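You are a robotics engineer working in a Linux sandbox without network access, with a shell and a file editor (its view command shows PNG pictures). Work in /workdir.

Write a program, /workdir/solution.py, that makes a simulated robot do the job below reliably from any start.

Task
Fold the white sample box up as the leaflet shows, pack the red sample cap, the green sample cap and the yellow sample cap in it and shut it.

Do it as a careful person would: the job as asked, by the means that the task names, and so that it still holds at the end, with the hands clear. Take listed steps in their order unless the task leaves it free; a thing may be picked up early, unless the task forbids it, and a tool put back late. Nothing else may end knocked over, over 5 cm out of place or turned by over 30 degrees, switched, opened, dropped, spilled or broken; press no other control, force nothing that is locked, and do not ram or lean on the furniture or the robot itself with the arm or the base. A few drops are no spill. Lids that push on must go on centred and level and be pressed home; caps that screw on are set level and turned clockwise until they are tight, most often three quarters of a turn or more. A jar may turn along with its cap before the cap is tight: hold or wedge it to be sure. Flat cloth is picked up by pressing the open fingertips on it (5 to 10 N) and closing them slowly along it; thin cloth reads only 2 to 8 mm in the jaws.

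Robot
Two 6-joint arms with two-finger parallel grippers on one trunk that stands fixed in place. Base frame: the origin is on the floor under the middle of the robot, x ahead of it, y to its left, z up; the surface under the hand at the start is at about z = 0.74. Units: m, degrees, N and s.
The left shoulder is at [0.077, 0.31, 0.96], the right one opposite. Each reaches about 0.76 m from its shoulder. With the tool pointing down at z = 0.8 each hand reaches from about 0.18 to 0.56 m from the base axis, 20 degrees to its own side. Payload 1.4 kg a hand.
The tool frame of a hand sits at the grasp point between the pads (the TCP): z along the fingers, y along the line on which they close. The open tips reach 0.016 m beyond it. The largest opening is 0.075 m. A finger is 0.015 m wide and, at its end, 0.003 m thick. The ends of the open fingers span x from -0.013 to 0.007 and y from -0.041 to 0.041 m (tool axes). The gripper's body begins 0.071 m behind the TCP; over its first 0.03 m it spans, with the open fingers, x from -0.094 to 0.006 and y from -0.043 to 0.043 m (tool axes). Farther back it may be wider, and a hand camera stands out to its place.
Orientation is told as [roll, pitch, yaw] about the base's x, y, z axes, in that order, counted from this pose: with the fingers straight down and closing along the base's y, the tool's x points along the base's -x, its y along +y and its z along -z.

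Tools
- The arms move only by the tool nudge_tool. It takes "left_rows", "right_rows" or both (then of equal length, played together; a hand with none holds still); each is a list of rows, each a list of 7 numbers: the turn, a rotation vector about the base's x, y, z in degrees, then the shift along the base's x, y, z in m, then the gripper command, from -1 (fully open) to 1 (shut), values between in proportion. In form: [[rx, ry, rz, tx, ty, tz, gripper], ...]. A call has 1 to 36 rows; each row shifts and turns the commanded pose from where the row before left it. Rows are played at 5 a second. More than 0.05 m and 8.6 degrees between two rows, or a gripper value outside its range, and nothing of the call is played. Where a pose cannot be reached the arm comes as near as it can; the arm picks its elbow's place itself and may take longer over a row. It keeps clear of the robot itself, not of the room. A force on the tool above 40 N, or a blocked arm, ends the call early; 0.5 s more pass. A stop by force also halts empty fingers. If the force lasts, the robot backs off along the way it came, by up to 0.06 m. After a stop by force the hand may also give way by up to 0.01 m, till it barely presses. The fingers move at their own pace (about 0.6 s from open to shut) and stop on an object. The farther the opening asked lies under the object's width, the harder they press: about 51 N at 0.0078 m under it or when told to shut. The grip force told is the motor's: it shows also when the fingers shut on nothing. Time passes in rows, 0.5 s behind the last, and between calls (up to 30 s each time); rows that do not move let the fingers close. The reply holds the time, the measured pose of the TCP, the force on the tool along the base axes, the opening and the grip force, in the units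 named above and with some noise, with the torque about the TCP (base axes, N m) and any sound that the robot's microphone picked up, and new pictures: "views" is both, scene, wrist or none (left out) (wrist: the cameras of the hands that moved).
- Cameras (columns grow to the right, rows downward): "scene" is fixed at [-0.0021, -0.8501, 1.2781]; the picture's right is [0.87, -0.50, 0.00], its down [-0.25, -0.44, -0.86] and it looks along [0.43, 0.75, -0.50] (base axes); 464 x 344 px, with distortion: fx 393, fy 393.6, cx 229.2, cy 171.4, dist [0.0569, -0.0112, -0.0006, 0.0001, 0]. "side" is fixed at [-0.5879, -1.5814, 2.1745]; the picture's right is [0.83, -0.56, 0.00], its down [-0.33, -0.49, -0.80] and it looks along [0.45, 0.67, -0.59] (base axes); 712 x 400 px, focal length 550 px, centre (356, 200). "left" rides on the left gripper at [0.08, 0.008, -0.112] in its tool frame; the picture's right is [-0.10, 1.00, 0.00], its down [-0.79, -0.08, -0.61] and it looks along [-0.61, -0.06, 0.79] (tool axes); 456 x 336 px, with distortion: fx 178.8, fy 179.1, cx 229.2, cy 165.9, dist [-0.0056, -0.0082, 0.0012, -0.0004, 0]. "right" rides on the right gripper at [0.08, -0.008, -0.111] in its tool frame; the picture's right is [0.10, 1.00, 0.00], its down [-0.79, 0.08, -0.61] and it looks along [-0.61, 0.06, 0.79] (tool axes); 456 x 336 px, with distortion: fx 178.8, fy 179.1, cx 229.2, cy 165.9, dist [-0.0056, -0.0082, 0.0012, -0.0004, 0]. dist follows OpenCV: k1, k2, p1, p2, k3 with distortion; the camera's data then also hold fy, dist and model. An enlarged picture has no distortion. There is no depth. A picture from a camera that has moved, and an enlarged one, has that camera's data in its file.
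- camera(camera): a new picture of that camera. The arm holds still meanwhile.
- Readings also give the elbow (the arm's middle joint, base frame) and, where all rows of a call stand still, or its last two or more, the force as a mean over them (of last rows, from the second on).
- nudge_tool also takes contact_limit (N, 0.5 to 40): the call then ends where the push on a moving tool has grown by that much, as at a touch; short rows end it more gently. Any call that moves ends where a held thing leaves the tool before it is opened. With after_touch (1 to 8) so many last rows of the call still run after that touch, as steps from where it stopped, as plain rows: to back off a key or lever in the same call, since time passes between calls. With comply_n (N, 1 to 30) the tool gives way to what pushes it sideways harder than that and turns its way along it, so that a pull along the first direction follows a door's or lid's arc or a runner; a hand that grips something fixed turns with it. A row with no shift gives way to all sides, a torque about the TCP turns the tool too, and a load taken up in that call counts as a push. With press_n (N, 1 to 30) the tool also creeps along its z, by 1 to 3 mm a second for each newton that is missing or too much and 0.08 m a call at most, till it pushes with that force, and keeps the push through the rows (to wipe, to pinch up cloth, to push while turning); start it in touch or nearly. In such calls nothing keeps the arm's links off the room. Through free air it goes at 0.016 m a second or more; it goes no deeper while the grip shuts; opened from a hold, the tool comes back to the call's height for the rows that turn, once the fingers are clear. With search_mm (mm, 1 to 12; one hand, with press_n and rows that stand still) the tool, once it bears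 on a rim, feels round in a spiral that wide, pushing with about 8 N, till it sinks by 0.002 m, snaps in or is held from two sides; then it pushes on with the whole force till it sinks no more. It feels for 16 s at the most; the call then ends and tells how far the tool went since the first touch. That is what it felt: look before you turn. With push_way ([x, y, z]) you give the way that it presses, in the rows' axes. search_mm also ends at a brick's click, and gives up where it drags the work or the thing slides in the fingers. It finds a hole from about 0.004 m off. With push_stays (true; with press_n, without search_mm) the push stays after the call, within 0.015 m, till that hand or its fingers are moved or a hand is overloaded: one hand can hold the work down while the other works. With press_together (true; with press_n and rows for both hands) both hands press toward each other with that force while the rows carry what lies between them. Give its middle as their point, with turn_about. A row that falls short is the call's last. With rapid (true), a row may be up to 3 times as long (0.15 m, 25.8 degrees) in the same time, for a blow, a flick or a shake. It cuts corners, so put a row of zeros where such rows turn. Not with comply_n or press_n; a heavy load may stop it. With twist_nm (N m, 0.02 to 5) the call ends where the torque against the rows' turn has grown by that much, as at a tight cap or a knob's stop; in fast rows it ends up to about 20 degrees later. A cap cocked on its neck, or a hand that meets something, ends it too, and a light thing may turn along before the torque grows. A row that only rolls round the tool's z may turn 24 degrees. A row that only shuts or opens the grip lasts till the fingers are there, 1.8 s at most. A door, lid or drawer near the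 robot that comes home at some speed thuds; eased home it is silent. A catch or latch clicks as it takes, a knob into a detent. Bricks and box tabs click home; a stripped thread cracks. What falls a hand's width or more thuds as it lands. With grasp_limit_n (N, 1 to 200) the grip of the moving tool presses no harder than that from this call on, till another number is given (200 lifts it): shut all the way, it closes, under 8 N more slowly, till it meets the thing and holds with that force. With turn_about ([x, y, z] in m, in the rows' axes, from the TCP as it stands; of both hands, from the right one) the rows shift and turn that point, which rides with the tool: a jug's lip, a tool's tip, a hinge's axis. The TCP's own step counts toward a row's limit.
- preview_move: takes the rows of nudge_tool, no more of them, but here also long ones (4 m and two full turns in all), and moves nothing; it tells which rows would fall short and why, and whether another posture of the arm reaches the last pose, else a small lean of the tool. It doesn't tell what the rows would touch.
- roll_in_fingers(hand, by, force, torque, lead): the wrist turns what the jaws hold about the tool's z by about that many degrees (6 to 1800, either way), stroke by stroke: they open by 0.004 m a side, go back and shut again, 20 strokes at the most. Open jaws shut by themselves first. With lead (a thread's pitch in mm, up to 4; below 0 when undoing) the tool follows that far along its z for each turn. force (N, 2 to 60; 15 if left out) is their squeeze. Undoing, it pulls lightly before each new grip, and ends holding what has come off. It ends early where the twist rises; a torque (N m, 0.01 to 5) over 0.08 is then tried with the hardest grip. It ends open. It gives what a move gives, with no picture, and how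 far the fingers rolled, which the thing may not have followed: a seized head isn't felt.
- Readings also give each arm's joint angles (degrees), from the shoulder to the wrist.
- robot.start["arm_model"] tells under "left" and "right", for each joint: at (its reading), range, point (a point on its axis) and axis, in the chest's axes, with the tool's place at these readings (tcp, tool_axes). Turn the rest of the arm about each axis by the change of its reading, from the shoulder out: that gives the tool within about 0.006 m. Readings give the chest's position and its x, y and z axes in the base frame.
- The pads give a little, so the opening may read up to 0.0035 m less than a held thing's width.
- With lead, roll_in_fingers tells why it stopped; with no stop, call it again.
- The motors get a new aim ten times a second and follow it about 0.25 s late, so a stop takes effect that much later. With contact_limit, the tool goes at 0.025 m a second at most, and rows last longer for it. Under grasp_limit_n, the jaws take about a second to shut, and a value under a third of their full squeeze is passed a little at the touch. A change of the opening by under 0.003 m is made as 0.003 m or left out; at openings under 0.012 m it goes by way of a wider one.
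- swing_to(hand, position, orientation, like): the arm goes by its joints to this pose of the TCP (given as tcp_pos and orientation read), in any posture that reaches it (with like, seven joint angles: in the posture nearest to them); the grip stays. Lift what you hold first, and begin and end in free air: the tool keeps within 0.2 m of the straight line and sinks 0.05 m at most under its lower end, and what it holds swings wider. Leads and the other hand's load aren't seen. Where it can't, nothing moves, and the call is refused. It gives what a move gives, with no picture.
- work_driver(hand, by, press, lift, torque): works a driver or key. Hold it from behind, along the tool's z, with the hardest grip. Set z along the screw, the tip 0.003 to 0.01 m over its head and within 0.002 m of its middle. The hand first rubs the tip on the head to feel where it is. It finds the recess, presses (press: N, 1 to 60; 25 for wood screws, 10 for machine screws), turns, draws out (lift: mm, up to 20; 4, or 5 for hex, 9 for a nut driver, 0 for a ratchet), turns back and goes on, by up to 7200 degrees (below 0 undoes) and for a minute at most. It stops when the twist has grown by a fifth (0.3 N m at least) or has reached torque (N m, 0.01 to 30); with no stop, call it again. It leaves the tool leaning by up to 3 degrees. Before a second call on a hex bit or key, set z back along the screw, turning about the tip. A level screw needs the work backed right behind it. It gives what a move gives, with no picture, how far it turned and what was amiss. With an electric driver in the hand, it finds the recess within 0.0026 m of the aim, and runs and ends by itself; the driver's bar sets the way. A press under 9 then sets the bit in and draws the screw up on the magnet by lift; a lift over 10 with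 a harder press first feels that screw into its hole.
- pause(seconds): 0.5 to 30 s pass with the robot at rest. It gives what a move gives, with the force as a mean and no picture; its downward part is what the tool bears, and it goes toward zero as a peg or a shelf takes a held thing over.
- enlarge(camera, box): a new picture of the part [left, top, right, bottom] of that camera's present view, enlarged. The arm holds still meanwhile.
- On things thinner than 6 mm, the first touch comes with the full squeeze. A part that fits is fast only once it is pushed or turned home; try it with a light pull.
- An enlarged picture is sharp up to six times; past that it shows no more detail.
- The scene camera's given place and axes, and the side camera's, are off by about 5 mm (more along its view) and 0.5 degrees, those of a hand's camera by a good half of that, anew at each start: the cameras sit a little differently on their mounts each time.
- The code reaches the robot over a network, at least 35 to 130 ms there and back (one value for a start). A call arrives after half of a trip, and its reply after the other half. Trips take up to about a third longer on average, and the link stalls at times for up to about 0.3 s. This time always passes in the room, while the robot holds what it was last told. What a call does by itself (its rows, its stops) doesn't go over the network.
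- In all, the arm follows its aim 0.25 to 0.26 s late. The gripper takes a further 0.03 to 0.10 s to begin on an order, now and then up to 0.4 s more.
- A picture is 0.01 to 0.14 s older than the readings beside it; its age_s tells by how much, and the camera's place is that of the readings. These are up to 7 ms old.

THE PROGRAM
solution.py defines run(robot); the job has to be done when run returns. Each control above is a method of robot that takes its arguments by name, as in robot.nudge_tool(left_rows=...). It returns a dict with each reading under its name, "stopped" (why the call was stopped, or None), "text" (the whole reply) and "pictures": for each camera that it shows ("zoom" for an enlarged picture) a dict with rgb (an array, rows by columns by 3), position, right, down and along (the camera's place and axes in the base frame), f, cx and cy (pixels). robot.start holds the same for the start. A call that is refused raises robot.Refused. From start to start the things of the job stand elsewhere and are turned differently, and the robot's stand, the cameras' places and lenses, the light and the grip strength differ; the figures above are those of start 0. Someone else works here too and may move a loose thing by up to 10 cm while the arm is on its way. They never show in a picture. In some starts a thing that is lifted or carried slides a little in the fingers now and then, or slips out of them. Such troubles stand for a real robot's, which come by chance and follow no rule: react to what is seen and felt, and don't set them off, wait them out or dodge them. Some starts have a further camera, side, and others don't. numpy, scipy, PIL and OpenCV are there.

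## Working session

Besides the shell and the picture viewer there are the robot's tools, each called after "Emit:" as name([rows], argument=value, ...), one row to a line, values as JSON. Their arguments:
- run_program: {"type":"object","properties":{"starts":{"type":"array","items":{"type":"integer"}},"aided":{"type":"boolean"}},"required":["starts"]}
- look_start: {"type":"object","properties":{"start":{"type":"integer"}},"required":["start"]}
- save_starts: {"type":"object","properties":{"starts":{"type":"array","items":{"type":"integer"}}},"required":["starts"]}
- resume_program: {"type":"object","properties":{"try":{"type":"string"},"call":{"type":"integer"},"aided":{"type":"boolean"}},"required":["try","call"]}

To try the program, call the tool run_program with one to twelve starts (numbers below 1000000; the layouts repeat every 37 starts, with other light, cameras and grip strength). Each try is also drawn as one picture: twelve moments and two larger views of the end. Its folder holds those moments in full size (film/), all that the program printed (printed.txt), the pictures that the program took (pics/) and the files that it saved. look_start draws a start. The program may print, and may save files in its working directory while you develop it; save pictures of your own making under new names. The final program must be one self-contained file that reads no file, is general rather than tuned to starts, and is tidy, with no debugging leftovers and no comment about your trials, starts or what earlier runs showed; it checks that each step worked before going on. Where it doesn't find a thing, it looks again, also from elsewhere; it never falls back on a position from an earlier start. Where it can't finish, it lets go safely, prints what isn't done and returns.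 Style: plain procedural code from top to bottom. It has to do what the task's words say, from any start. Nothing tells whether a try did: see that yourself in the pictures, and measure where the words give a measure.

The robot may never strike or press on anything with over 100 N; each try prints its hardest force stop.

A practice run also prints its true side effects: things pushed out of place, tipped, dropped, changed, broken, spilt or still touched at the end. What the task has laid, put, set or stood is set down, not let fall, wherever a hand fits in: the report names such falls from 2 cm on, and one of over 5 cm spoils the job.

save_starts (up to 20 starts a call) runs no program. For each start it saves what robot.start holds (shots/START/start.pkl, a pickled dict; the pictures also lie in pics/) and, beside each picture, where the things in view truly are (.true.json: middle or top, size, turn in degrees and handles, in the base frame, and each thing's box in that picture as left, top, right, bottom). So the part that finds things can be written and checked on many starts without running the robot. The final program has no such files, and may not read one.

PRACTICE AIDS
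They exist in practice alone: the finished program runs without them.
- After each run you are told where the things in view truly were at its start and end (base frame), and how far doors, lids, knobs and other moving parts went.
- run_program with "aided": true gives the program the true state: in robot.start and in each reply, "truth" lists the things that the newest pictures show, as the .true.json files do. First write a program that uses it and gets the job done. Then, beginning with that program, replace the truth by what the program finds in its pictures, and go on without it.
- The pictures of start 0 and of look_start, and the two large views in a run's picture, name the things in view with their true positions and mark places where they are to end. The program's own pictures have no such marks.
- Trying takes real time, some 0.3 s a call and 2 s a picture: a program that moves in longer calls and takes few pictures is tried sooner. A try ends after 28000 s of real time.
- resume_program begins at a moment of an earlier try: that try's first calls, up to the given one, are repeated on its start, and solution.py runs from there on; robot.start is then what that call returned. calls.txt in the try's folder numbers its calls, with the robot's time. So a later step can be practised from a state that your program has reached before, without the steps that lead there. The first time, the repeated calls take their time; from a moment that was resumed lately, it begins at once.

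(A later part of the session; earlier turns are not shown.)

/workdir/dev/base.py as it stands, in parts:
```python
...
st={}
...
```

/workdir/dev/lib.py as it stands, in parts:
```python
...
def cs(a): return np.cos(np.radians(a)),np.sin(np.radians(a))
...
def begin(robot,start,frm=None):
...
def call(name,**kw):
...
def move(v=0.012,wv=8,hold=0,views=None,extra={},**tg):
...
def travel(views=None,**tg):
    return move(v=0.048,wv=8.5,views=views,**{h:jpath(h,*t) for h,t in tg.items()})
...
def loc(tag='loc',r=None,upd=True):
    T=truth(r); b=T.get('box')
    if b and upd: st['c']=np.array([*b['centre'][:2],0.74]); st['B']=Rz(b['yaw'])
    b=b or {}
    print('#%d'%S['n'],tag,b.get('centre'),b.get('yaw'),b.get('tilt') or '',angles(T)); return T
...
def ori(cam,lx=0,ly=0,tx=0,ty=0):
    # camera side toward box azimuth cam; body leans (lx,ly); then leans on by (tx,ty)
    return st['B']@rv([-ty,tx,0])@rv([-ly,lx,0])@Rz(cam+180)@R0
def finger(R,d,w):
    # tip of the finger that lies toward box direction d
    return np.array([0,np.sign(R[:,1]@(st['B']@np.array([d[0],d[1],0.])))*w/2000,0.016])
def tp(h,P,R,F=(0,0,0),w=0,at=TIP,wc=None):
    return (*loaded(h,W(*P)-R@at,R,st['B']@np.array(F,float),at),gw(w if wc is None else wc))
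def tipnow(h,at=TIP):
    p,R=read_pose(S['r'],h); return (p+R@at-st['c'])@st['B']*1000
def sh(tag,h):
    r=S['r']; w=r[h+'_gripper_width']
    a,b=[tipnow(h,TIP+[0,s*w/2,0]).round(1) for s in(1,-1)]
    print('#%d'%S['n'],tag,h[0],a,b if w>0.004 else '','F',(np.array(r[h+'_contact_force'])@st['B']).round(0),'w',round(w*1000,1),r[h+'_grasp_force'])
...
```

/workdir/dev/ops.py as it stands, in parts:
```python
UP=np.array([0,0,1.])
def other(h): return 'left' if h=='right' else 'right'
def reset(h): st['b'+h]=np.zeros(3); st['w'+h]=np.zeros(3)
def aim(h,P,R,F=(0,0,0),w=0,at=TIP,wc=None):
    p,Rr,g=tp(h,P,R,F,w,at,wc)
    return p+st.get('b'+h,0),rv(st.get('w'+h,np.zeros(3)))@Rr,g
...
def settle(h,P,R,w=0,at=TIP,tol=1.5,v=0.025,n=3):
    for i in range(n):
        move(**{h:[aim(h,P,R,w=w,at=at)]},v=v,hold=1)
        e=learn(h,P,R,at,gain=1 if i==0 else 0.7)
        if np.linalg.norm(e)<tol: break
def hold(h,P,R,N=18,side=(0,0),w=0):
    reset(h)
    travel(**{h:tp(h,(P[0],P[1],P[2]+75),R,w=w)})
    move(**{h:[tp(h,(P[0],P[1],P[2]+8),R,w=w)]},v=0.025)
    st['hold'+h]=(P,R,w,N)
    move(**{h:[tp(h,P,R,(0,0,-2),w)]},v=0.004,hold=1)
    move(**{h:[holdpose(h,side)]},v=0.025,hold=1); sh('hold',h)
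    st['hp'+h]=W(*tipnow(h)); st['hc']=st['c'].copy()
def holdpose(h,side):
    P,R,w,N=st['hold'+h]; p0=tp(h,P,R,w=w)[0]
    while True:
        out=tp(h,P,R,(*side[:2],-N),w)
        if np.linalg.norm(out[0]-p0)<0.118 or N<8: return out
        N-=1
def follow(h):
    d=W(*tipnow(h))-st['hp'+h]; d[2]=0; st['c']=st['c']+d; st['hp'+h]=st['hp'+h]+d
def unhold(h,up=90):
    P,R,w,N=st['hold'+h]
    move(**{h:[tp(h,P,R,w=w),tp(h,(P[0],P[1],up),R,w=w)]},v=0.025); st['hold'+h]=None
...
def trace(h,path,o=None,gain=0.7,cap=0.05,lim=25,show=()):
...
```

```bash
cd /workdir; cat dev/ops.py; cat dev/e10.py
```

```text
UP=np.array([0,0,1.])
def other(h): return 'left' if h=='right' else 'right'
def reset(h): st['b'+h]=np.zeros(3); st['w'+h]=np.zeros(3)
def aim(h,P,R,F=(0,0,0),w=0,at=TIP,wc=None):
    p,Rr,g=tp(h,P,R,F,w,at,wc)
    return p+st.get('b'+h,0),rv(st.get('w'+h,np.zeros(3)))@Rr,g
def learn(h,P,R,at=TIP,mask=(1,1,1),cap=0.08,rot=True,gain=1):
    e=(np.array(P,float)-tipnow(h,at)); 
    b=st.get('b'+h,0)+gain*st['B']@(e*mask)/1000
    if rot:
        Rm=read_pose(S['r'],h)[1]; w=gain*np.degrees(Rot.from_matrix(R@Rm.T).as_rotvec())
        st['w'+h]=st.get('w'+h,0)+w; b=b-np.cross(np.radians(w),R@at)
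    st['b'+h]=b*min(1,cap/np.linalg.norm(b)); return e
def settle(h,P,R,w=0,at=TIP,tol=1.5,v=0.025,n=3):
    for i in range(n):
        move(**{h:[aim(h,P,R,w=w,at=at)]},v=v,hold=1)
        e=learn(h,P,R,at,gain=1 if i==0 else 0.7)
        if np.linalg.norm(e)<tol: break
def hold(h,P,R,N=18,side=(0,0),w=0):
    reset(h)
    travel(**{h:tp(h,(P[0],P[1],P[2]+75),R,w=w)})
    move(**{h:[tp(h,(P[0],P[1],P[2]+8),R,w=w)]},v=0.025)
    st['hold'+h]=(P,R,w,N)
    move(**{h:[tp(h,P,R,(0,0,-2),w)]},v=0.004,hold=1)
    move(**{h:[holdpose(h,side)]},v=0.025,hold=1); sh('hold',h)
    st['hp'+h]=W(*tipnow(h)); st['hc']=st['c'].copy()
def holdpose(h,side):
    P,R,w,N=st['hold'+h]; p0=tp(h,P,R,w=w)[0]
    while True:
        out=tp(h,P,R,(*side[:2],-N),w)
        if np.linalg.norm(out[0]-p0)<0.118 or N<8: return out
        N-=1
def follow(h):
    d=W(*tipnow(h))-st['hp'+h]; d[2]=0; st['c']=st['c']+d; st['hp'+h]=st['hp'+h]+d
def unhold(h,up=90):
    P,R,w,N=st['hold'+h]
    move(**{h:[tp(h,P,R,w=w),tp(h,(P[0],P[1],up),R,w=w)]},v=0.025); st['hold'+h]=None
def pinch(h,C,d,L,R,top=30,N=24,Q=16):
    C=np.array([*C,0.]); d=np.array([*d,0.]); B=st['B']
    def pose(x,z,a,w,F=0,wc=None,f=0):
        Rr=B@rv(a*np.cross(d,UP))@B.T@R; at=finger(R,-d,w)
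        p=W(*(C+x*d+z*UP))-Rr@at
        return (*loaded(h,p,Rr,[0,0,-F],at*[1,1-2*f,1]),gw(w if wc is None else wc))
    w0=min(75,L+26); x=L+6-w0; a=-2.5
    travel(**{h:pose(x,70,a,w0)})
    move(**{h:[pose(x,10,a,w0)]},v=0.025)
    move(**{h:[pose(x,3,a,w0,2,f=.5)]},v=0.003,hold=1)
    move(**{h:[pose(x,3,a,w0,N,f=.3)]},v=0.02,hold=1); sh('down',h)
    move(**{h:[pose(x,3,a,w0,N,0,f=.3)]},hold=7,extra=dict(grasp_limit_n=Q)); sh('close',h)
    w=S['r'][h+'_gripper_width']*1000; x=(tipnow(h,finger(R,-d,w))-C)@d
    move(**{h:[pose(x,3,a,w-max(a,0)*0.1,N,0) for a in np.linspace(-1,top,9)]},wv=5,v=0.03,hold=1); sh('lift',h)
    ok=S['r'][h+'_grasp_force']>3
    move(**{h:[pose(x,3,top,w,6,75)]},v=0.04,hold=1)
    move(**{h:[pose(x-8,12,top,w,0,75),pose(x-8,30,10,75)]},v=0.02,extra=dict(grasp_limit_n=200))
    return ok
def fold(h,C,d,L,R,end,k=0.0032,jam=0,w=60,pre=5):
    C=np.array([*C,1.5]); d=np.array([*d,0.]); o=other(h); at=finger(R,d,w); reset(h); r=L-9
    def pose(x,z,F=(0,0,0)): return aim(h,C+x*d+(z-1.5)*UP,R,F,w,at)
    travel(**{h:pose(L+12,60)})
    settle(h,C+(L+10)*d+6*UP,R,w,at,v=0.02,n=2)
    move(**{h:[pose(L+8,0,-2*UP)]},v=0.006,hold=1); sh('tbl',h)
    move(**{h:[pose(L,0,-2*UP-(pre+1.5)*d),pose(L,0,-0.5*UP-pre*d)],o:[holdpose(o,0.7*pre*d)]},v=0.012,hold=1); sh('pre',h); follow(o)
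    def wp(th):
        c,s=cs(th); n=-s*d+c*UP; e=c*d+s*UP; M=k*(0.45*th+12)*min(1,th/15)+jam*np.interp(th,[135,145,160],[0,0.33,0.6])
        if th<=80: P=C+L*e-1.5*n-np.interp(th,[35,75],[0,L-r])*UP; F=M/L*1000*n-e*np.interp(th,[35,70],[pre,0])
        else: P=C+r*e-2.5*n; F=M/r*1000*(n+np.interp(th,[130,150],[0,-0.2])*e)
        return P,R,w,at,F
    T=[10,22,35,50,65,80,95,110,125,137]+list(np.arange(144,end,7 if jam else 12))+[end,end]
    trace(h,[wp(t) for t in T],o,show=(1,3,len(T)-1),cap=0.04); sh('over',h); reset(h)
    move(**{h:[aim(h,wp(a)[0]+3*UP,R,(0,0,0),w,at) for a in np.linspace(end-15,95,5)]+[pose(12,r+5),pose(16,80)],o:[holdpose(o,(0,0))]},v=0.02); return loc('back')
def earpt(sx,sy,ths,phi,s,r,off):
    c,sn=cs(ths); e=np.array([sx*c,0,sn]); n=np.array([-sx*sn,0,c]); Y=np.array([0,sy,0.])
    c,sn=cs(phi); u=c*Y+sn*n; m=-sn*Y+c*n
    return np.array([sx*86.4,sy*88.2,1.5])+s*e+r*u-off*m,m
def ear(h,sx,sy,ths,R,phi0=0,end=158,s=28,r=44,give=9):
    reset(h); o=other(h)
    def pt(phi,off=7): return earpt(sx,sy,ths+give*cs(phi)[0]*np.clip((phi-phi0)/25,0,1),phi,s,r,off)
    def pose(phi,off=7,up=0): return aim(h,pt(phi,off)[0]+[0,0,up],R)
    travel(**{h:pose(phi0,22,up=55)}); move(**{h:[pose(phi0,22,up=55)]},hold=3)
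    move(**{h:[pose(phi0,22)]},v=0.02)
    trace(h,[(pt(a)[0],R,0,TIP,np.interp(a,[phi0,end],[0.3,1.4])*pt(a)[1]) for a in np.linspace(phi0,end,10)],o,cap=0.03,show=(9,)); reset(h)
    move(**{h:[pose(a) for a in np.linspace(end-15,70,4)]+[pose(60,up=55)]},v=0.02); return loc('back')
def drag(T,c1,yaw1,N=6):
    for h,(P,R) in T.items():
        if st.get('hold'+h) is None: hold(h,P,R,N)
    c0=st['c'].copy(); y0=np.degrees(np.arctan2(st['B'][1,0],st['B'][0,0])); dy=(yaw1-y0+180)%360-180
    p0={h:W(*T[h][0]) for h in T}; st['c']=np.array([*c1,0.74]); st['B']=Rz(yaw1); D={h:W(*T[h][0])-p0[h] for h in T}; L={h:[] for h in T}
    for t in np.linspace(0,1,6):
        st['c']=c0+t*(np.array([*c1,0.74])-c0); st['B']=Rz(y0+t*dy)
        for h,(P,R) in T.items(): L[h].append(tp(h,P,R,0.35*N*D[h]/np.linalg.norm(D[h])@st['B']-N*UP))
    move(**L,v=0.012,wv=3,hold=1)
    for h in T: sh('dragged',h)
    move(**{h:[tp(h,P,R,-N*UP),tp(h,P,R),tp(h,(P[0],P[1],90),R)] for h,(P,R) in T.items()},v=0.02); loc('drag')
    for h in T: st['hold'+h]=None
def park(*H):
    travel(**{h:(np.array([0.27,0.4 if h=='left' else -0.4,0.96]),R0,S['grip'][h]) for h in H})
def plowfront(h,R,z0=3,L=104,w=60):
    C=np.array([0,-91.6,0.]); d=np.array([0,-1.,0]); o=other(h); at=finger(R,d,w); reset(h)
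    def pt(x,z): return C+x*d+z*UP
    def pose(x,z,F=(0,0,0)): return aim(h,pt(x,z),R,F,w,at)
    travel(**{h:pose(L+10,50)})
    settle(h,pt(L+9,z0),R,w,at,v=0.012,n=2)
    move(**{h:[pose(L,z0,-4*d)],o:[holdpose(o,3*d)]},v=0.012,hold=1); sh('pre',h); follow(o)
    def arc(th):
        c,s=cs(th); n=-s*d+c*UP; e=c*d+s*UP
        return L*c,L*s-np.interp(th,[7,45,100],[10,12,25]),2.4*n*min(1,(th-7)/15)-e*np.interp(th,[20,60],[4,0])
    T=[7,35,65,95]
    for a,b in zip(T,T[1:]):
        P=[pose(*arc(t)) for t in np.linspace(a,b,5)[1:]]; x,z,F=arc(b)
        move(**{h:P,o:[holdpose(o,-0.8*F)]},v=0.02,hold=1); follow(o)
        e=learn(h,pt(x,z),R,at,cap=0.03); loc('%d %s'%(b,e.round(0)),upd=False)
    reset(h); move(**{h:[pose(70,75),pose(90,75),pose(95,110)],o:[holdpose(o,(0,0))]},v=0.02); return loc('back')
def trace(h,path,o=None,gain=0.7,cap=0.05,lim=25,show=()):
    E=[]
    for i,(P,R,w,at,F) in enumerate(path):
        kw={h:[aim(h,P,R,F,w,at)]}
        if o: kw[o]=[holdpose(o,-0.8*np.array(F,float))]
        move(**kw,v=0.015,wv=5,hold=1)
        if o: follow(o)
        e=learn(h,P,R,at,cap=cap,gain=gain); print(*e.round(0).astype(int),sep=',',end=' ')
        if i in show: loc('',upd=False)
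        if np.linalg.norm(e)>lim: loc('lim'); raise SystemExit
def front(h,cam=0,lx=0):
    o=other(h); reset(h); d=(0,1)
    def R(l): return ori(cam,lx,0,0,-l)
    def wp(y,z,l,w,Fy=0,Fz=0): return np.array([0,y,z]),R(l),w,finger(R(l),d,w),(0,Fy,Fz)
    def pose(*a): P,Rr,w,at,F=wp(*a); return aim(h,P,Rr,F,w,at)
    travel(**{h:pose(-195,105,45,0)}); move(**{h:[pose(-195,105,45,0)]},hold=3,extra=dict(grasp_limit_n=200))
    move(**{h:[pose(-180,50,45,0)]},v=0.02)
    settle(h,(0,-150,16),R(45),n=1)
    def arc(t,r=38): c,s=cs(t); F=np.interp(t,[30,60,92],[0,2.8,4]); return (-91.6-r*c-3*s,2+r*s-3*c,np.interp(t,[30,90],[45,60]),0,F*s,F*c)
    L=[arc(t) for t in(30,45,60,75,88)]+[(-95,52,62,19,3.2,1.5),(-86,68,62,34,2.6,1.5),(-76,82,62,50,2.2,1),(-68,87,60,56,2.2,-1),(-60,81,53,58,2.5,-2.5),(-55,72,45,57,2.7,-3.2),(-52,62,36,54,2.8,-3.7)]
    L+=[(-51,53,27,50,3,-3.8),(-52,44,18,46,3.5,-3.5),(-55,35,10,41,4,-3),(-60,28,4,35,4.5,-2),(-67,24,0,28,5,-1),(-74,22,0,20,5,0),(-81,22,0,13,5,0)]
    trace(h,[wp(*x) for x in L],o,show=(4,8,9,10,11,13,15,17,18))
    p,Rr,g=pose(-81,22,0,10,5,0)
    r=move(**{h:[(p,Rr,1)]},hold=3); sh('squeeze',h); loc(upd=False)
    reset(h); move(**{h:[pose(-74,22,0,28)]},hold=2); move(**{h:[pose(-74,90,0,28)],o:[holdpose(o,(0,0))]},v=0.02); loc('done')
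def upright(h,sx,R,y=-60):
    reset(h); travel(**{h:aim(h,(sx*128,y,85),R)})
    move(**{h:[aim(h,(sx*128,y,30),R),aim(h,(sx*93,y,30),R,(-sx*1.5,0,0))]},v=0.02,hold=1); loc('up',upd=False)
    move(**{h:[aim(h,(sx*115,y,32),R),aim(h,(sx*115,y,90),R)]},v=0.02)
def plow(h,C,d,L,R,th0,r=44,Fp=4.5,w=75,Fs=(10,14,17,20,23),zend=8):
    C=np.array([*C,0.]); d=np.array([*d,0.]); o=other(h)
    at=finger(R,d,w); reset(h)
    def pt(x,z): return C+x*d+z*UP
    def pose(x,z,F=(0,0,0)): return aim(h,pt(x,z),R,F,w,at)
    c,s=cs(th0); z0=3; buy=L*s-z0
    move(**{h:[pose(L*c+10,L*s+14)]},v=0.02)
    settle(h,pt(L*c+8,z0+1),R,w,at,v=0.012,n=2)
    move(**{h:[pose(L*c+3*s,z0,-5*d)],o:[holdpose(o,4*d)]},v=0.012,hold=1); follow(o)
    def arc(th):
        c,s=cs(th); n=-s*d+c*UP; e=c*d+s*UP
        if th<=90: x=L*c+3*s; z=L*s-np.interp(th,[th0,90],[buy,L-r])+3*(1-c)
        else: x=r*c+3*s; z=3+r*s-3*c
        return x,z,Fp*n*min(1,(th-th0)/25)-e*np.interp(th,[th0,70],[5,0])
    T=[th0,50,75,95,115,135]
    for a,b in zip(T,T[1:]):
        P=[pose(*arc(t)) for t in np.linspace(a,b,2+int((b-a)/8))[1:]]; x,z,F=arc(b)
        move(**{h:P,o:[holdpose(o,-0.8*F)]},v=0.02,hold=1); follow(o)
        e=learn(h,pt(x,z),R,at,cap=0.04); print(b,e.round(0),end=' ')
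    print(); reset(h)
    for Fn in Fs:
        u=tipnow(h,at)-C; z=max(u[2]-5,zend-3); F=Fn*(-UP-0.2*d)
        move(**{h:[pose(-r+2,z,F)],o:[holdpose(o,-0.8*F)]},v=0.015,hold=1); follow(o); u=tipnow(h,at)-C; loc('%d %s'%(Fn,np.round([u@d,u[2]],1)),upd=False)
        if u[2]<zend: break
    move(**{h:[pose(r*cs(a)[0]+3,3+r*cs(a)[1]+3) for a in np.linspace(160,90,5)]+[pose(15,r+5),pose(20,80)],o:[holdpose(o,(0,0))]},v=0.02); return loc('back')
def upright(h,sx,R,y=-60,F=2.5):
    reset(h); o=other(h); travel(**{h:aim(h,(sx*118,y,90),R)})
    move(**{h:[aim(h,(sx*118,y,38),R),aim(h,(sx*92,y,38),R,(-sx*F,0,0))],o:[holdpose(o,(sx*F*0.8,0))]},v=0.02,hold=1); sh('up',h); loc('up',upd=False)
    move(**{h:[aim(h,(sx*115,y,40),R),aim(h,(sx*115,y,90),R)],o:[holdpose(o,(0,0))]},v=0.02); loc()
def ear2(h,sx,sy,R,phi0=-39,s=32,r=42,G=15):
    reset(h); o=other(h); d=(-sx,0)
    def wp(phi,off=7,F=0,up=0):
        P,m=earpt(sx,sy,90,phi,s,r,off); w=min(60,100-sx*P[0]) if phi>60 else 60
        return P-up*st['B'].T@R[:,2],R,w,finger(R,d,w),F*m
    def pose(*a,**k): P,Rr,w,at,F=wp(*a,**k); return aim(h,P,Rr,F,w,at)
    travel(**{h:pose(phi0,20,up=45)}); move(**{h:[pose(phi0,20,up=45)]},hold=1,extra=dict(grasp_limit_n=200))
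    move(**{h:[pose(phi0,20)]},v=0.02)
    trace(h,[wp(a,F=np.interp(a,[phi0,145],[0.3,1.4])) for a in np.linspace(phi0,145,9)],o,cap=0.03,show=(8,))
    P=np.array([sx*83.5,sy*50,s]); move(**{h:[aim(h,P,R)]},v=0.004,hold=6,extra=dict(grasp_limit_n=G)); sh('sq',h); loc(upd=False)
    move(**{h:[pose(a) for a in (150,130,110,90,75)]+[pose(70,up=50)]},v=0.02,extra=dict(grasp_limit_n=200)); return loc('back')
DEP=np.arange(0,60,2.)
HULL=np.array([(x,y,-d) for d in DEP for x in(6,-np.interp(d,[0,8,27,43,56],[5,13,30,45,60])) for y in np.array([1,-1])*np.interp(d,[0,8,25,39,69],[2.5,3.2,6,11,24])])
def standoff(R,m,room):
    Q=HULL@(st['B'].T@R).T
    return (Q[Q[:,2]<room]@m).max()+1.5
def ear(h,sx,sy,R,phi0=-39,end=178,s=26,r=46,give=13):
    reset(h); o=other(h)
    def pt(phi,more=0):
        ths=90-give*np.clip((phi-90)/90,0,1)**1.5; m=earpt(sx,sy,ths,phi,s,r,0)[1]
        return earpt(sx,sy,ths,phi,s,r,standoff(R,m,52-s)+more)
    def pose(phi,more=0,up=0): return aim(h,pt(phi,more)[0]+[0,0,up],R)
    travel(**{h:pose(phi0,15,up=45)}); move(**{h:[pose(phi0,15,up=45)]},hold=1); learn(h,pt(phi0,15)[0]+45*UP,R)
    move(**{h:[pose(phi0,15)]},v=0.02)
    trace(h,[(pt(a)[0],R,0,TIP,np.interp(a,[phi0,end],[0.3,1.8])*pt(a)[1]) for a in list(np.linspace(phi0+10,end,9))+[end]],o,cap=0.03,show=(9,)); reset(h)
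    move(**{h:[pose(a) for a in np.linspace(end-20,80,4)]+[pose(75,up=45)]},v=0.02); return loc('back')
def front(h,cam=0,lx=0,zs=12):
    o=other(h); reset(h); d=(0,1); st['lax']=0
    def R(l): return ori(cam,lx,0,0,-l)
    def wp(y,z,l,w,Fy=0,Fz=0): return np.array([0,y,z]),R(l),w,finger(R(l),d,w),(0,Fy,Fz)
    def pose(*a): P,Rr,w,at,F=wp(*a); return aim(h,P,Rr,F,w,at)
    travel(**{h:pose(-195,95,45,0)}); move(**{h:[pose(-195,95,45,0)]},hold=3,extra=dict(grasp_limit_n=200))
    move(**{h:[pose(-170,40,45,0)]},v=0.02)
    settle(h,(0,-140,18),R(45),n=1)
    def arc(t,r=38): c,s=cs(t); F=np.interp(t,[40,60,92],[0,2.5,4]); return (-91.6-r*c-3*s,2+r*s-3*c,np.interp(t,[30,90],[45,60]),0,F*s,F*c)
    L=[arc(t) for t in(45,60,75,88)]+[(-95,52,62,19,3.2,1.5),(-86,68,62,34,2.6,1.5),(-76,82,62,50,2.2,1),(-68,87,60,56,2.2,-1),(-60,81,53,58,2.5,-2.5),(-55,72,45,57,2.7,-3.2),(-52,62,36,54,2.8,-3.7)]
    L+=[(-51,53,27,50,3,-3.8),(-52,44,18,46,3.5,-3.5),(-55,35,10,41,4,-3),(-60,26,4,35,4.5,-2),(-67,18,0,28,5,-1),(-74,zs,0,20,5,0)]
    trace(h,[wp(*x) for x in L],o,show=(3,7,9,11,13,16)); st['lax']=1
    p,Rr,g=pose(-81,zs,0,12,2,0)
    r=move(**{h:[(p,Rr,1)]},hold=6,extra=dict(grasp_limit_n=25)); sh('squeeze',h); loc(upd=False)
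def yawnow(): return np.degrees(np.arctan2(st['B'][1,0],st['B'][0,0]))
def carry(h,Rf,c1,yaw1):
    reset(h); P=np.array([0,-88.3,30.]); travel(**{h:aim(h,P+55*UP,Rf(),w=40)}); settle(h,P+45*UP,Rf(),40,n=1)
    move(**{h:[aim(h,P,Rf(),w=40)]},v=0.02,hold=1); move(**{h:[aim(h,P,Rf())]},hold=5,extra=dict(grasp_limit_n=20)); sh('grip',h)
    c0=st['c'].copy(); y0=yawnow(); dy=(yaw1-y0+180)%360-180; L=[]
    for t in np.linspace(0,1,6)[1:]:
        st['c']=c0+t*(np.array([*c1,0.74])-c0); st['B']=Rz(y0+t*dy); L.append(aim(h,P,Rf(),(0,0,-1)))
    move(**{h:L},v=0.015,hold=1); settle(h,P,Rf(),n=2)
    move(**{h:[aim(h,P,Rf(),w=40)]},hold=3,extra=dict(grasp_limit_n=200)); move(**{h:[aim(h,P+60*UP,Rf(),w=40)]},v=0.02); loc('carried')
def pack(h,c,P,cam,lean=0):
    def Rw(a): return Rz(a)@Ry(lean)@Rz(180)@R0
    reset(h); A=(np.array([*c,0.74])-st['c'])@st['B']*1000; R=Rw(np.degrees(np.arctan2(0.3-c[1],0.06-c[0])))
    travel(**{h:aim(h,A+90*UP,R,w=75)}); settle(h,A+40*UP,R,75,n=2)
    move(**{h:[aim(h,A+6*UP,R,w=75)]},v=0.012,hold=1); move(**{h:[aim(h,A+6*UP,R)]},hold=5,extra=dict(grasp_limit_n=10)); sh('cap',h)
    move(**{h:[aim(h,A+90*UP,R)]},v=0.02); R=Rw(cam+yawnow()); P=np.array([*P,0.]); reset(h)
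    travel(**{h:aim(h,P+90*UP,R)}); settle(h,P+45*UP,R,n=2); move(**{h:[aim(h,P+8*UP,R)]},v=0.012,hold=1)
    move(**{h:[aim(h,P+8*UP,R,w=68)]},hold=2,extra=dict(grasp_limit_n=200)); move(**{h:[aim(h,P+90*UP,R,w=68)]},v=0.02)
def plow2(h,C,d,L,R,th0,Fp=5,w=60,Fs=(7,11)):
    C=np.array([*C,0.]); d=np.array([*d,0.]); o=other(h); r=L-9
    at=finger(R,d,w); reset(h)
    def pt(x,z): return C+x*d+z*UP
    def pose(x,z,F=(0,0,0)): return aim(h,pt(x,z),R,F,w,at)
    c,s=cs(th0); z0=3; buy=L*s-z0
    travel(**{h:pose(L*c+12,L*s+25)})
    settle(h,pt(L*c+8,z0+1),R,w,at,v=0.012,n=2)
    move(**{h:[pose(L*c+3*s,z0,-5*d)],o:[holdpose(o,4*d)]},v=0.012,hold=1); follow(o)
    def arc(th):
        c,s=cs(th); n=-s*d+c*UP; e=c*d+s*UP
        if th<=90: x=L*c+3*s; z=L*s-np.interp(th,[th0,90],[buy,L-r])+3*(1-c)
        else: x=r*c+3*s; z=3+r*s-3*c
        return x,z,Fp*n*min(1,(th-th0)/25)-e*np.interp(th,[th0,70],[5,0])
    T=[th0,50,75,95,115,135,155]
    for a,b in zip(T,T[1:]):
        P=[pose(*arc(t)) for t in np.linspace(a,b,2+int((b-a)/8))[1:]]; x,z,F=arc(b)
        move(**{h:P,o:[holdpose(o,-0.8*F)]},v=0.02,hold=1); follow(o)
        e=learn(h,pt(x,z),R,at,cap=0.04); print(b,e.round(0),end=' ')
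    print(); reset(h)
    for Fn in Fs:
        F=Fn*(-UP-0.1*d)
        move(**{h:[pose(-r+2,6,F)],o:[holdpose(o,-0.8*F)]},v=0.015,hold=1); follow(o); u=tipnow(h,at)-C; loc('%d %s'%(Fn,np.round([u@d,u[2]],1)),upd=False)
    move(**{h:[pose(r*cs(a)[0]+3,3+r*cs(a)[1]+3) for a in np.linspace(160,90,5)]+[pose(15,r+5),pose(20,80)],o:[holdpose(o,(0,0))]},v=0.02); return loc('back')
def run(robot):
    begin(robot,2,('051_start2',301)); st['lax']=0
    pinch('right',(-82,265),(-1,0),43.5,ori(90,0,0),top=28); T=loc('pinched')
    pinch('right',(30,316),(0,1),43,ori(0),top=28); T=loc('pinched')
    move(right=[tp('right',(30,330,80),ori(0),w=60)],v=0.03)
    hold('left',(5,175,3),ori(0,10,-22),18)
    for sx in(1,-1):
        plow2('right',(sx*82,262),(sx,0),43.5,ori(90,0,20,sx*5,0),T['right lid wing' if sx>0 else 'left lid wing']['now'])
    unhold('left',70); travel(right=tp('right',(0,370,60),ori(0,0,0,0,8),w=60))
    hold('left',(5,225,3),ori(0,14,-28),14)
    plow2('right',(0,316),(0,1),43,ori(0,0,0,0,8),T['lid flap']['now'])
```

View /workdir/pics/leaf.png

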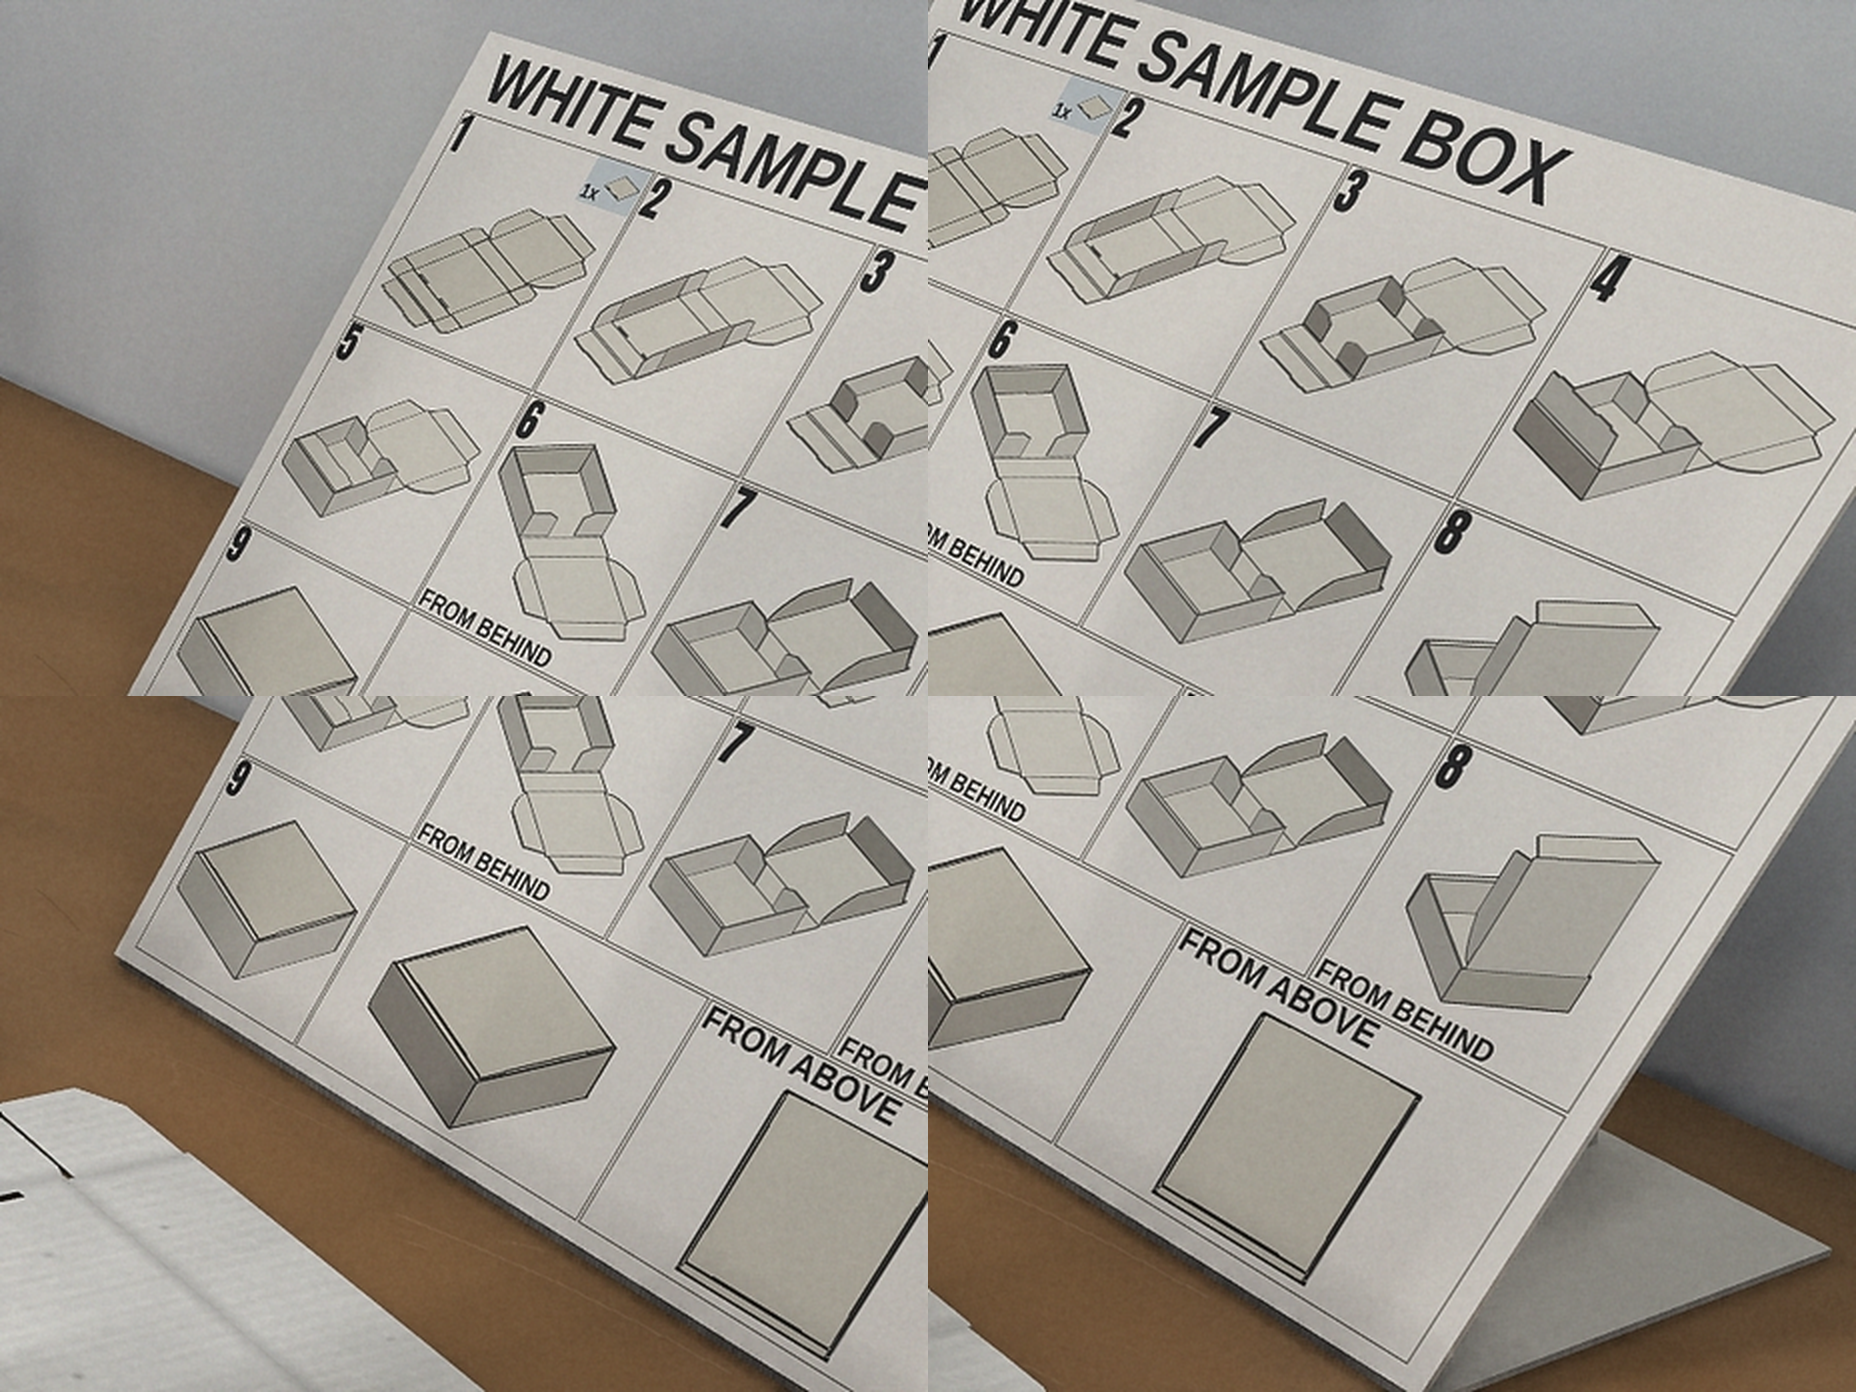

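Emit:
resume_program(try="051_start2", call=301, aided=true)

```text
start 2: the program ran to its end; ended at 560 s after 71 calls; force stops 0; side effects: sample carton lid is still touched; sample carton flap is still touched; picture: runs/052_start2/film.png
truly, at the start (base frame, m): white sample box middle [0.409, -0.18, 0.741], turned 172.0 degrees; red sample cap middle [0.278, 0.177, 0.753], turned 145.0 degrees; white sample box inside top [0.409, -0.182, 0.743], turned 172.0 degrees; green sample cap middle [0.496, 0.147, 0.753], turned 28.0 degrees; yellow sample cap middle [0.381, 0.129, 0.753], turned 1.0 degrees; white sample box right side middle [0.298, -0.164, 0.741], turned to 0.0 degrees (shut 90.0, open 0.0); white sample box right front ear middle [0.315, -0.048, 0.741], turned to -0.0 degrees (shut 90.0, open 0.0); white sample box front wall middle [0.426, -0.064, 0.741], turned to -0.0 degrees (shut 90.0, open 0.0); white sample box right back ear middle [0.282, -0.28, 0.741], turned to 0.0 degrees (shut 90.0, open 0.0); purple paste jar middle [0.235, 0.345, 0.759], turned -90.0 degrees; white sample box inner wall middle [0.434, -0.007, 0.741], turned to 0.0 degrees (shut 90.0, open 0.0); white sample box wall top middle [0.43, -0.035, 0.741], turned to -0.0 degrees (shut 90.0, open 0.0); white sample box back wall middle [0.393, -0.296, 0.741], turned to -0.0 degrees (shut 90.0, open 0.0); white sample box left side middle [0.52, -0.196, 0.741], turned to 0.0 degrees (shut 90.0, open 0.0); teal box middle [0.42, 0.43, 0.767], turned -90.0 degrees; white sample box left front ear middle [0.537, -0.08, 0.741], turned to -0.0 degrees (shut 90.0, open 0.0)
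truly, at the end (base frame, m): white sample box middle [0.405, 0.039, 0.742], turned -176.0 degrees; red sample cap middle [0.368, 0.057, 0.756], turned 134.0 degrees; white sample box inside top [0.406, 0.037, 0.743], turned -176.0 degrees; green sample cap middle [0.437, 0.065, 0.756], turned 6.0 degrees; yellow sample cap middle [0.403, 0.002, 0.756], turned -37.0 degrees; white sample box lid middle [0.421, -0.19, 0.741], turned to 0.0 degrees (shut 90.0, open 0.0); white sample box lid flap middle [0.427, -0.271, 0.762], turned to 104.0 degrees (shut 90.0, open 0.0); white sample box left lid wing middle [0.501, -0.188, 0.761], turned to 96.6 degrees (shut 90.0, open 0.0); white sample box right lid wing middle [0.321, -0.2, 0.748], turned to 20.0 degrees (shut 90.0, open 0.0); white sample box back wall middle [0.414, -0.078, 0.741], turned to -0.0 degrees (shut 90.0, open 0.0); white sample box right back ear middle [0.354, -0.055, 0.767], turned to 85.6 degrees (shut 90.0, open 0.0); white sample box left back ear middle [0.469, -0.046, 0.767], turned to 89.0 degrees (shut 90.0, open 0.0); white sample box right side middle [0.32, 0.033, 0.767], turned to 90.8 degrees (shut 90.0, open 0.0); white sample box left side middle [0.491, 0.045, 0.767], turned to 90.8 degrees (shut 90.0, open 0.0); white sample box inner wall middle [0.4, 0.123, 0.768], turned to 98.0 degrees (shut 90.0, open 0.0); white sample box wall top middle [0.399, 0.127, 0.793], turned to 81.1 degrees (shut 90.0, open 0.0)
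truly, parts that move: white sample box right side turns from 90 (shut) to 0 (open) degrees: 0 at the start, 0 to 90.8 on the way, 90.8 at the end; white sample box right front ear turns from 90 (shut) to 0 (open) degrees: -0 at the start, -0 to 89.6 on the way, 89.6 at the end; white sample box front wall turns from 90 (shut) to 0 (open) degrees: -0 at the start, -0 to 89.6 on the way, 89.5 at the end; white sample box right back ear turns from 90 (shut) to 0 (open) degrees: 0 at the start, 0 to 85.7 on the way, 85.6 at the end; white sample box inner wall turns from 90 (shut) to 0 (open) degrees: 0 at the start, 0 to 99.1 on the way, 98 at the end; white sample box wall top turns from 90 (shut) to 0 (open) degrees: -0 at the start, -0 to 81.4 on the way, 81.1 at the end; white sample box back wall turns from 90 (shut) to 0 (open) degrees: -0 at the start, -2.5 to -0 on the way, -0 at the end; white sample box left side turns from 90 (shut) to 0 (open) degrees: 0 at the start, 0 to 91.2 on the way, 90.8 at the end
#305 down r [-62.6 263.7   1.2] [-132.   263.    -1.1] F [-2. -1. 25.] w 69.5 0.0
#306 close r [-62.9 263.3   1.4] [-121.8  262.7   -1.5] F [-1.  0. 26.] w 59.0 15.2
#307 lift r [-56.6 264.7  -3.6] [-89.2 264.5  11.6] F [ 4. -1. 26.] w 36.0 0.1
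#310 pinched [0.406, 0.042, 0.741] -176.0  llw=6 lbe=89 rlw=14 rbe=86 ls=91
#314 down r [ 27.8 299.5  -0.3] [ 26.9 368.2  -0.9] F [-0. -1. 27.] w 68.8 0.1
#315 close r [ 27.6 303.8  -0.2] [ 26.9 364.2  -1. ] F [-0. -1. 26.] w 60.5 12.0
#316 lift r [ 25.5 306.5   3.1] [ 24.9 350.3  27.1] F [ 2. -0. 25.] w 50.0 8.7
#319 pinched [0.406, 0.041, 0.741] -177.0  lf=16 rlw=14 llw=6 rbe=86 lbe=89 rs=91
#324 hold l [  9.3 174.    0.4]  F [-1. -2. 18.] w 0.0 43.6
50 [7. 1. 1.] 75 [ 36.   2. -13.] 95 [ 7. -1.  1.] 115 [-2. -1.  2.] 135 [-10.  -2.   5.] 155 [-16.  -1.   4.] 
#336 7 [-22.4   3.6] [0.404, 0.04, 0.742] -176.0  lf=16 rlw=20 rbe=86 lbe=89 llw=6 rs=91 ls=91 iw=98 wt=81
#338 11 [-22.5   3.2] [0.404, 0.04, 0.742] -176.0  lf=16 rlw=20 rbe=86 lbe=89 llw=6 rs=91 ls=91 iw=98 wt=81
#340 back [0.404, 0.04, 0.742] -176.0  rbe=86 rlw=20 lbe=89 llw=6 lf=16 rs=91 ls=91 iw=98 wt=81
50 [ 0. -3. 10.] 75 [-8. -3. -3.] 95 [ 2. -3. -3.] 115 [ 6. -1. -2.] 135 [12.  1. -2.] 155 [ 6.  2. -3.] 
#352 7 [-31.    6.3] [0.405, 0.04, 0.742] -176.0  llw=172 lf=16 rbe=86 lbe=89 rlw=20 rs=91 ls=91 iw=98 wt=81
#354 11 [-31.9   5.8] [0.405, 0.04, 0.742] -176.0  llw=172 lf=16 rbe=86 lbe=89 rlw=20 rs=91 ls=91 iw=98 wt=81
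#356 back [0.405, 0.04, 0.742] -176.0  llw=97 rbe=86 lbe=89 rlw=20 lf=16 rs=91 ls=91 iw=98
#362 hold l [  7.2 226.4   1.3]  F [-0. -0. 14.] w 0.0 43.6
50 [-2.  6.  1.] 75 [-1.  4.  2.] 95 [-1. -0.  2.] 115 [-0. -4.  0.] REACH 371 right hand out of reach, approached as far as the arm can row 1 (row 1: the arm would meet the other arm; short by 0.003 m and 0.0 degrees
#372 abort [0.405, 0.039, 0.742] -176.0  lf=104 llw=97 rlw=20 rbe=86 lbe=89 rs=91 ls=91 iw=98 wt=81
```

```bash
cd /workdir; cat > dev/e11.py <<'EOF'
def run(robot):
    begin(robot,2,('052_start2',324)); st['lax']=0
    h='right'; o='left'; C=np.array([82,262,0.]); d=np.array([1.,0,0]); L=43.5; R=ori(90,0,20,5,0); th0=14; w=60; r=L-9; Fp=5
    at=finger(R,d,w); reset(h)
    def pt(x,z): return C+x*d+z*UP
    def pose(x,z,F=(0,0,0)): return aim(h,pt(x,z),R,F,w,at)
    c,s=cs(th0); z0=3; buy=L*s-z0
    travel(**{h:pose(L*c+12,L*s+25)})
    settle(h,pt(L*c+8,z0+1),R,w,at,v=0.012,n=2); sh('set',h)
    r_=move(**{h:[pose(L*c+3*s,z0,-5*d)],o:[holdpose(o,4*d)]},v=0.012,hold=1,views='wrist'); follow(o); sh('pre',h); loc('',upd=False)
    def arc(th):
        c,s=cs(th); n=-s*d+c*UP; e=c*d+s*UP
        x=L*c+3*s; z=L*s-np.interp(th,[th0,90],[buy,L-r])+3*(1-c)
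        return x,z,Fp*n*min(1,(th-th0)/25)-e*np.interp(th,[th0,70],[5,0])
    for t in(23,32,41,50):
        x,z,F=arc(t); move(**{h:[pose(x,z,F)],o:[holdpose(o,-0.8*F)]},v=0.02,hold=1,views='wrist'); sh('%d %s'%(t,pt(x,z).round(1)),h); loc('',upd=False)
EOF
cat dev/lib.py dev/ops.py dev/e11.py > solution.py
```

```text
(no output)
```

Emit:
resume_program(try="052_start2", call=324, aided=true)

```text
start 2: the program ran to its end; ended at 503 s after 13 calls; force stops 0; side effects: sample carton lid is still touched; sample carton right dust is still touched; picture: runs/053_start2/film.png
truly, at the start (base frame, m): white sample box middle [0.409, -0.18, 0.741], turned 172.0 degrees; red sample cap middle [0.278, 0.177, 0.753], turned 145.0 degrees; white sample box inside top [0.409, -0.182, 0.743], turned 172.0 degrees; green sample cap middle [0.496, 0.147, 0.753], turned 28.0 degrees; yellow sample cap middle [0.381, 0.129, 0.753], turned 1.0 degrees; white sample box right side middle [0.298, -0.164, 0.741], turned to 0.0 degrees (shut 90.0, open 0.0); white sample box right front ear middle [0.315, -0.048, 0.741], turned to -0.0 degrees (shut 90.0, open 0.0); white sample box front wall middle [0.426, -0.064, 0.741], turned to -0.0 degrees (shut 90.0, open 0.0); white sample box right back ear middle [0.282, -0.28, 0.741], turned to 0.0 degrees (shut 90.0, open 0.0); purple paste jar middle [0.235, 0.345, 0.759], turned -90.0 degrees; white sample box inner wall middle [0.434, -0.007, 0.741], turned to 0.0 degrees (shut 90.0, open 0.0); white sample box wall top middle [0.43, -0.035, 0.741], turned to -0.0 degrees (shut 90.0, open 0.0); white sample box back wall middle [0.393, -0.296, 0.741], turned to -0.0 degrees (shut 90.0, open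 0.0); white sample box left side middle [0.52, -0.196, 0.741], turned to 0.0 degrees (shut 90.0, open 0.0); teal box middle [0.42, 0.43, 0.767], turned -90.0 degrees; white sample box left front ear middle [0.537, -0.08, 0.741], turned to -0.0 degrees (shut 90.0, open 0.0)
truly, at the end (base frame, m): white sample box middle [0.406, 0.04, 0.742], turned -176.0 degrees; red sample cap middle [0.368, 0.059, 0.756], turned 134.0 degrees; green sample cap middle [0.437, 0.067, 0.756], turned 6.0 degrees; yellow sample cap middle [0.403, 0.004, 0.756], turned -37.0 degrees; white sample box right lid wing middle [0.325, -0.198, 0.756], turned to 46.8 degrees (shut 90.0, open 0.0); white sample box back wall middle [0.413, -0.077, 0.741], turned to -0.0 degrees (shut 90.0, open 0.0); white sample box lid middle [0.42, -0.188, 0.741], turned to 0.0 degrees (shut 90.0, open 0.0); white sample box right back ear middle [0.354, -0.053, 0.767], turned to 85.6 degrees (shut 90.0, open 0.0); white sample box left back ear middle [0.469, -0.044, 0.767], turned to 89.0 degrees (shut 90.0, open 0.0); white sample box lid flap middle [0.427, -0.295, 0.747], turned to 15.9 degrees (shut 90.0, open 0.0); white sample box left lid wing middle [0.522, -0.185, 0.743], turned to 5.5 degrees (shut 90.0, open 0.0); white sample box right side middle [0.32, 0.035, 0.767], turned to 90.8 degrees (shut 90.0, open 0.0); white sample box left side middle [0.492, 0.046, 0.767], turned to 90.8 degrees (shut 90.0, open 0.0); white sample box inner wall middle [0.4, 0.125, 0.768], turned to 98.0 degrees (shut 90.0, open 0.0); white sample box wall top middle [0.4, 0.129, 0.793], turned to 81.1 degrees (shut 90.0, open 0.0); white sample box front wall middle [0.4, 0.132, 0.767], turned to 89.5 degrees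 (shut 90.0, open 0.0)
truly, parts that move: white sample box right side turns from 90 (shut) to 0 (open) degrees: 0 at the start, 0 to 90.8 on the way, 90.8 at the end; white sample box right front ear turns from 90 (shut) to 0 (open) degrees: -0 at the start, -0 to -0 on the way, -0 at the end; white sample box front wall turns from 90 (shut) to 0 (open) degrees: -0 at the start, -0 to 89.5 on the way, 89.5 at the end; white sample box right back ear turns from 90 (shut) to 0 (open) degrees: 0 at the start, 0 to 85.7 on the way, 85.6 at the end; white sample box inner wall turns from 90 (shut) to 0 (open) degrees: 0 at the start, 0 to 98 on the way, 98 at the end; white sample box wall top turns from 90 (shut) to 0 (open) degrees: -0 at the start, -0 to 81.1 on the way, 81.1 at the end; white sample box back wall turns from 90 (shut) to 0 (open) degrees: -0 at the start, -0 to -0 on the way, -0 at the end; white sample box left side turns from 90 (shut) to 0 (open) degrees: 0 at the start, 0 to 90.8 on the way, 90.8 at the end
#327 set r [131.7 261.7   1.8] [ 72.1 261.6   7.2] F [-1. -0. -0.] w 59.8 0.0
#328 pre r [117.8 260.5   3.4] [ 58.  260.    9.6] F [5. 0. 0.] w 60.1 2.5
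#329  [0.406, 0.041, 0.742] -177.0  rlw=15 rbe=86 lbe=89 lf=16 llw=6 rs=91 ls=91 iw=98 wt=81 fw=90
#330 23 [123.2 262.    9.5] r [116.5 260.4   8.4] [ 56.8 260.1  14.9] F [ 3. -1. -1.] w 60.1 1.6
#331  [0.406, 0.041, 0.742] -177.0  rlw=22 rbe=86 lbe=89 lf=16 llw=6 rs=91 ls=91 iw=98 wt=81 fw=90
#332 32 [120.5 262.   15.6] r [113.6 260.6  13.9] [ 53.9 260.3  20.6] F [ 4.  0. -2.] w 60.1 2.8
#333  [0.406, 0.041, 0.742] -177.0  rlw=30 rbe=86 lbe=89 lf=16 llw=6 rs=91 ls=91 iw=98 wt=81 fw=90
#334 41 [116.8 262.   21.2] r [110.1 261.1  19.7] [ 50.4 260.7  26.3] F [ 4.  0. -3.] w 60.1 2.2
#335  [0.406, 0.041, 0.742] -177.0  rlw=39 rbe=86 lbe=89 lf=16 llw=6 rs=91 ls=91 iw=98 wt=81 fw=90
#336 50 [112.3 262.   26.2] r [105.8 261.1  24.5] [ 46.  260.8  31.2] F [ 4. -0. -2.] w 60.1 1.7
#337  [0.406, 0.04, 0.742] -176.0  rlw=47 rbe=86 lbe=89 lf=16 llw=6 rs=91 ls=91 iw=98 wt=81 fw=90
```

```bash
cd /workdir; cat >> dev/ops.py <<'EOF'
def plow3(h,C,d,L,R,th0,w=60,Fs=(7,),dwell=0,end=160):
    C=np.array([*C,0.]); d=np.array([*d,0.]); o=other(h); r=L-12
    at=finger(R,d,w); reset(h)
    def pt(x,z): return C+x*d+z*UP
    def pose(x,z,F=(0,0,0)): return aim(h,pt(x,z),R,F,w,at)
    c,s=cs(th0); z0=3; buy=L*s-z0
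    travel(**{h:pose(L*c+12,L*s+25)})
    settle(h,pt(L*c+8,z0+1),R,w,at,v=0.012,n=2)
    move(**{h:[pose(L*c,z0,-5*d)],o:[holdpose(o,4*d)]},v=0.012,hold=1); follow(o)
    off=(tipnow(h,at)-C)@d-L*c; print('off',off.round(1),end=' ')
    st['b'+h]=st['b'+h]-st['B']@d*off/1000
    def arc(th):
        c,s=cs(th); n=-s*d+c*UP; e=c*d+s*UP; M=3.0*(0.45*th+12)
        if th<=90: x=L*c+3*(s-0.25); z=L*s-np.interp(th,[th0,40,75,90],[buy,max(buy,8),14,9]); F=M/L*n-e*np.interp(th,[th0,70],[5,0])
        else: x=r*c+3*s; z=3+r*s-3*c; F=M/r*n
        return pt(x+off*np.interp(th,[90,150],[1,0.5]),z),R,w,at,F
    trace(h,[arc(t) for t in(28,42,56,70,85,100,115,130,145,160) if t<=end],o,cap=0.04); print(); reset(h)
    for Fn in Fs:
        F=Fn*(-UP-0.1*d)
        move(**{h:[pose(-r,6,F)],o:[holdpose(o,-0.8*F)]},v=0.015,hold=1); follow(o); u=tipnow(h,at)-C; loc('%d %s'%(Fn,np.round([u@d,u[2]],1)),upd=False)
    if dwell: call('pause',seconds=dwell)
    move(**{h:[pose(r*cs(a)[0]+3,3+r*cs(a)[1]+3) for a in np.linspace(end,90,5)]+[pose(15,r+5),pose(20,80)],o:[holdpose(o,(0,0))]},v=0.02); return loc('back')
EOF
cat > dev/e11.py <<'EOF'
def run(robot):
    begin(robot,2,('052_start2',324)); st['lax']=0
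    plow3('right',(82,262),(1,0),43.5,ori(90,0,20,5,0),14,dwell=25)
    plow3('right',(-82,262),(-1,0),43.5,ori(90,0,20,-5,0),8)
    unhold('left',70); travel(right=tp('right',(0,370,60),ori(0,0,0,0,8),w=35))
    hold('left',(5,200,3),ori(0,14,-24),16)
    plow3('right',(0,316),(0,1),43,ori(0,0,0,0,8),16,w=35)
    unhold('left',100); loc()
EOF
cat dev/lib.py dev/ops.py dev/e11.py > solution.py
```

```text
(no output)
```

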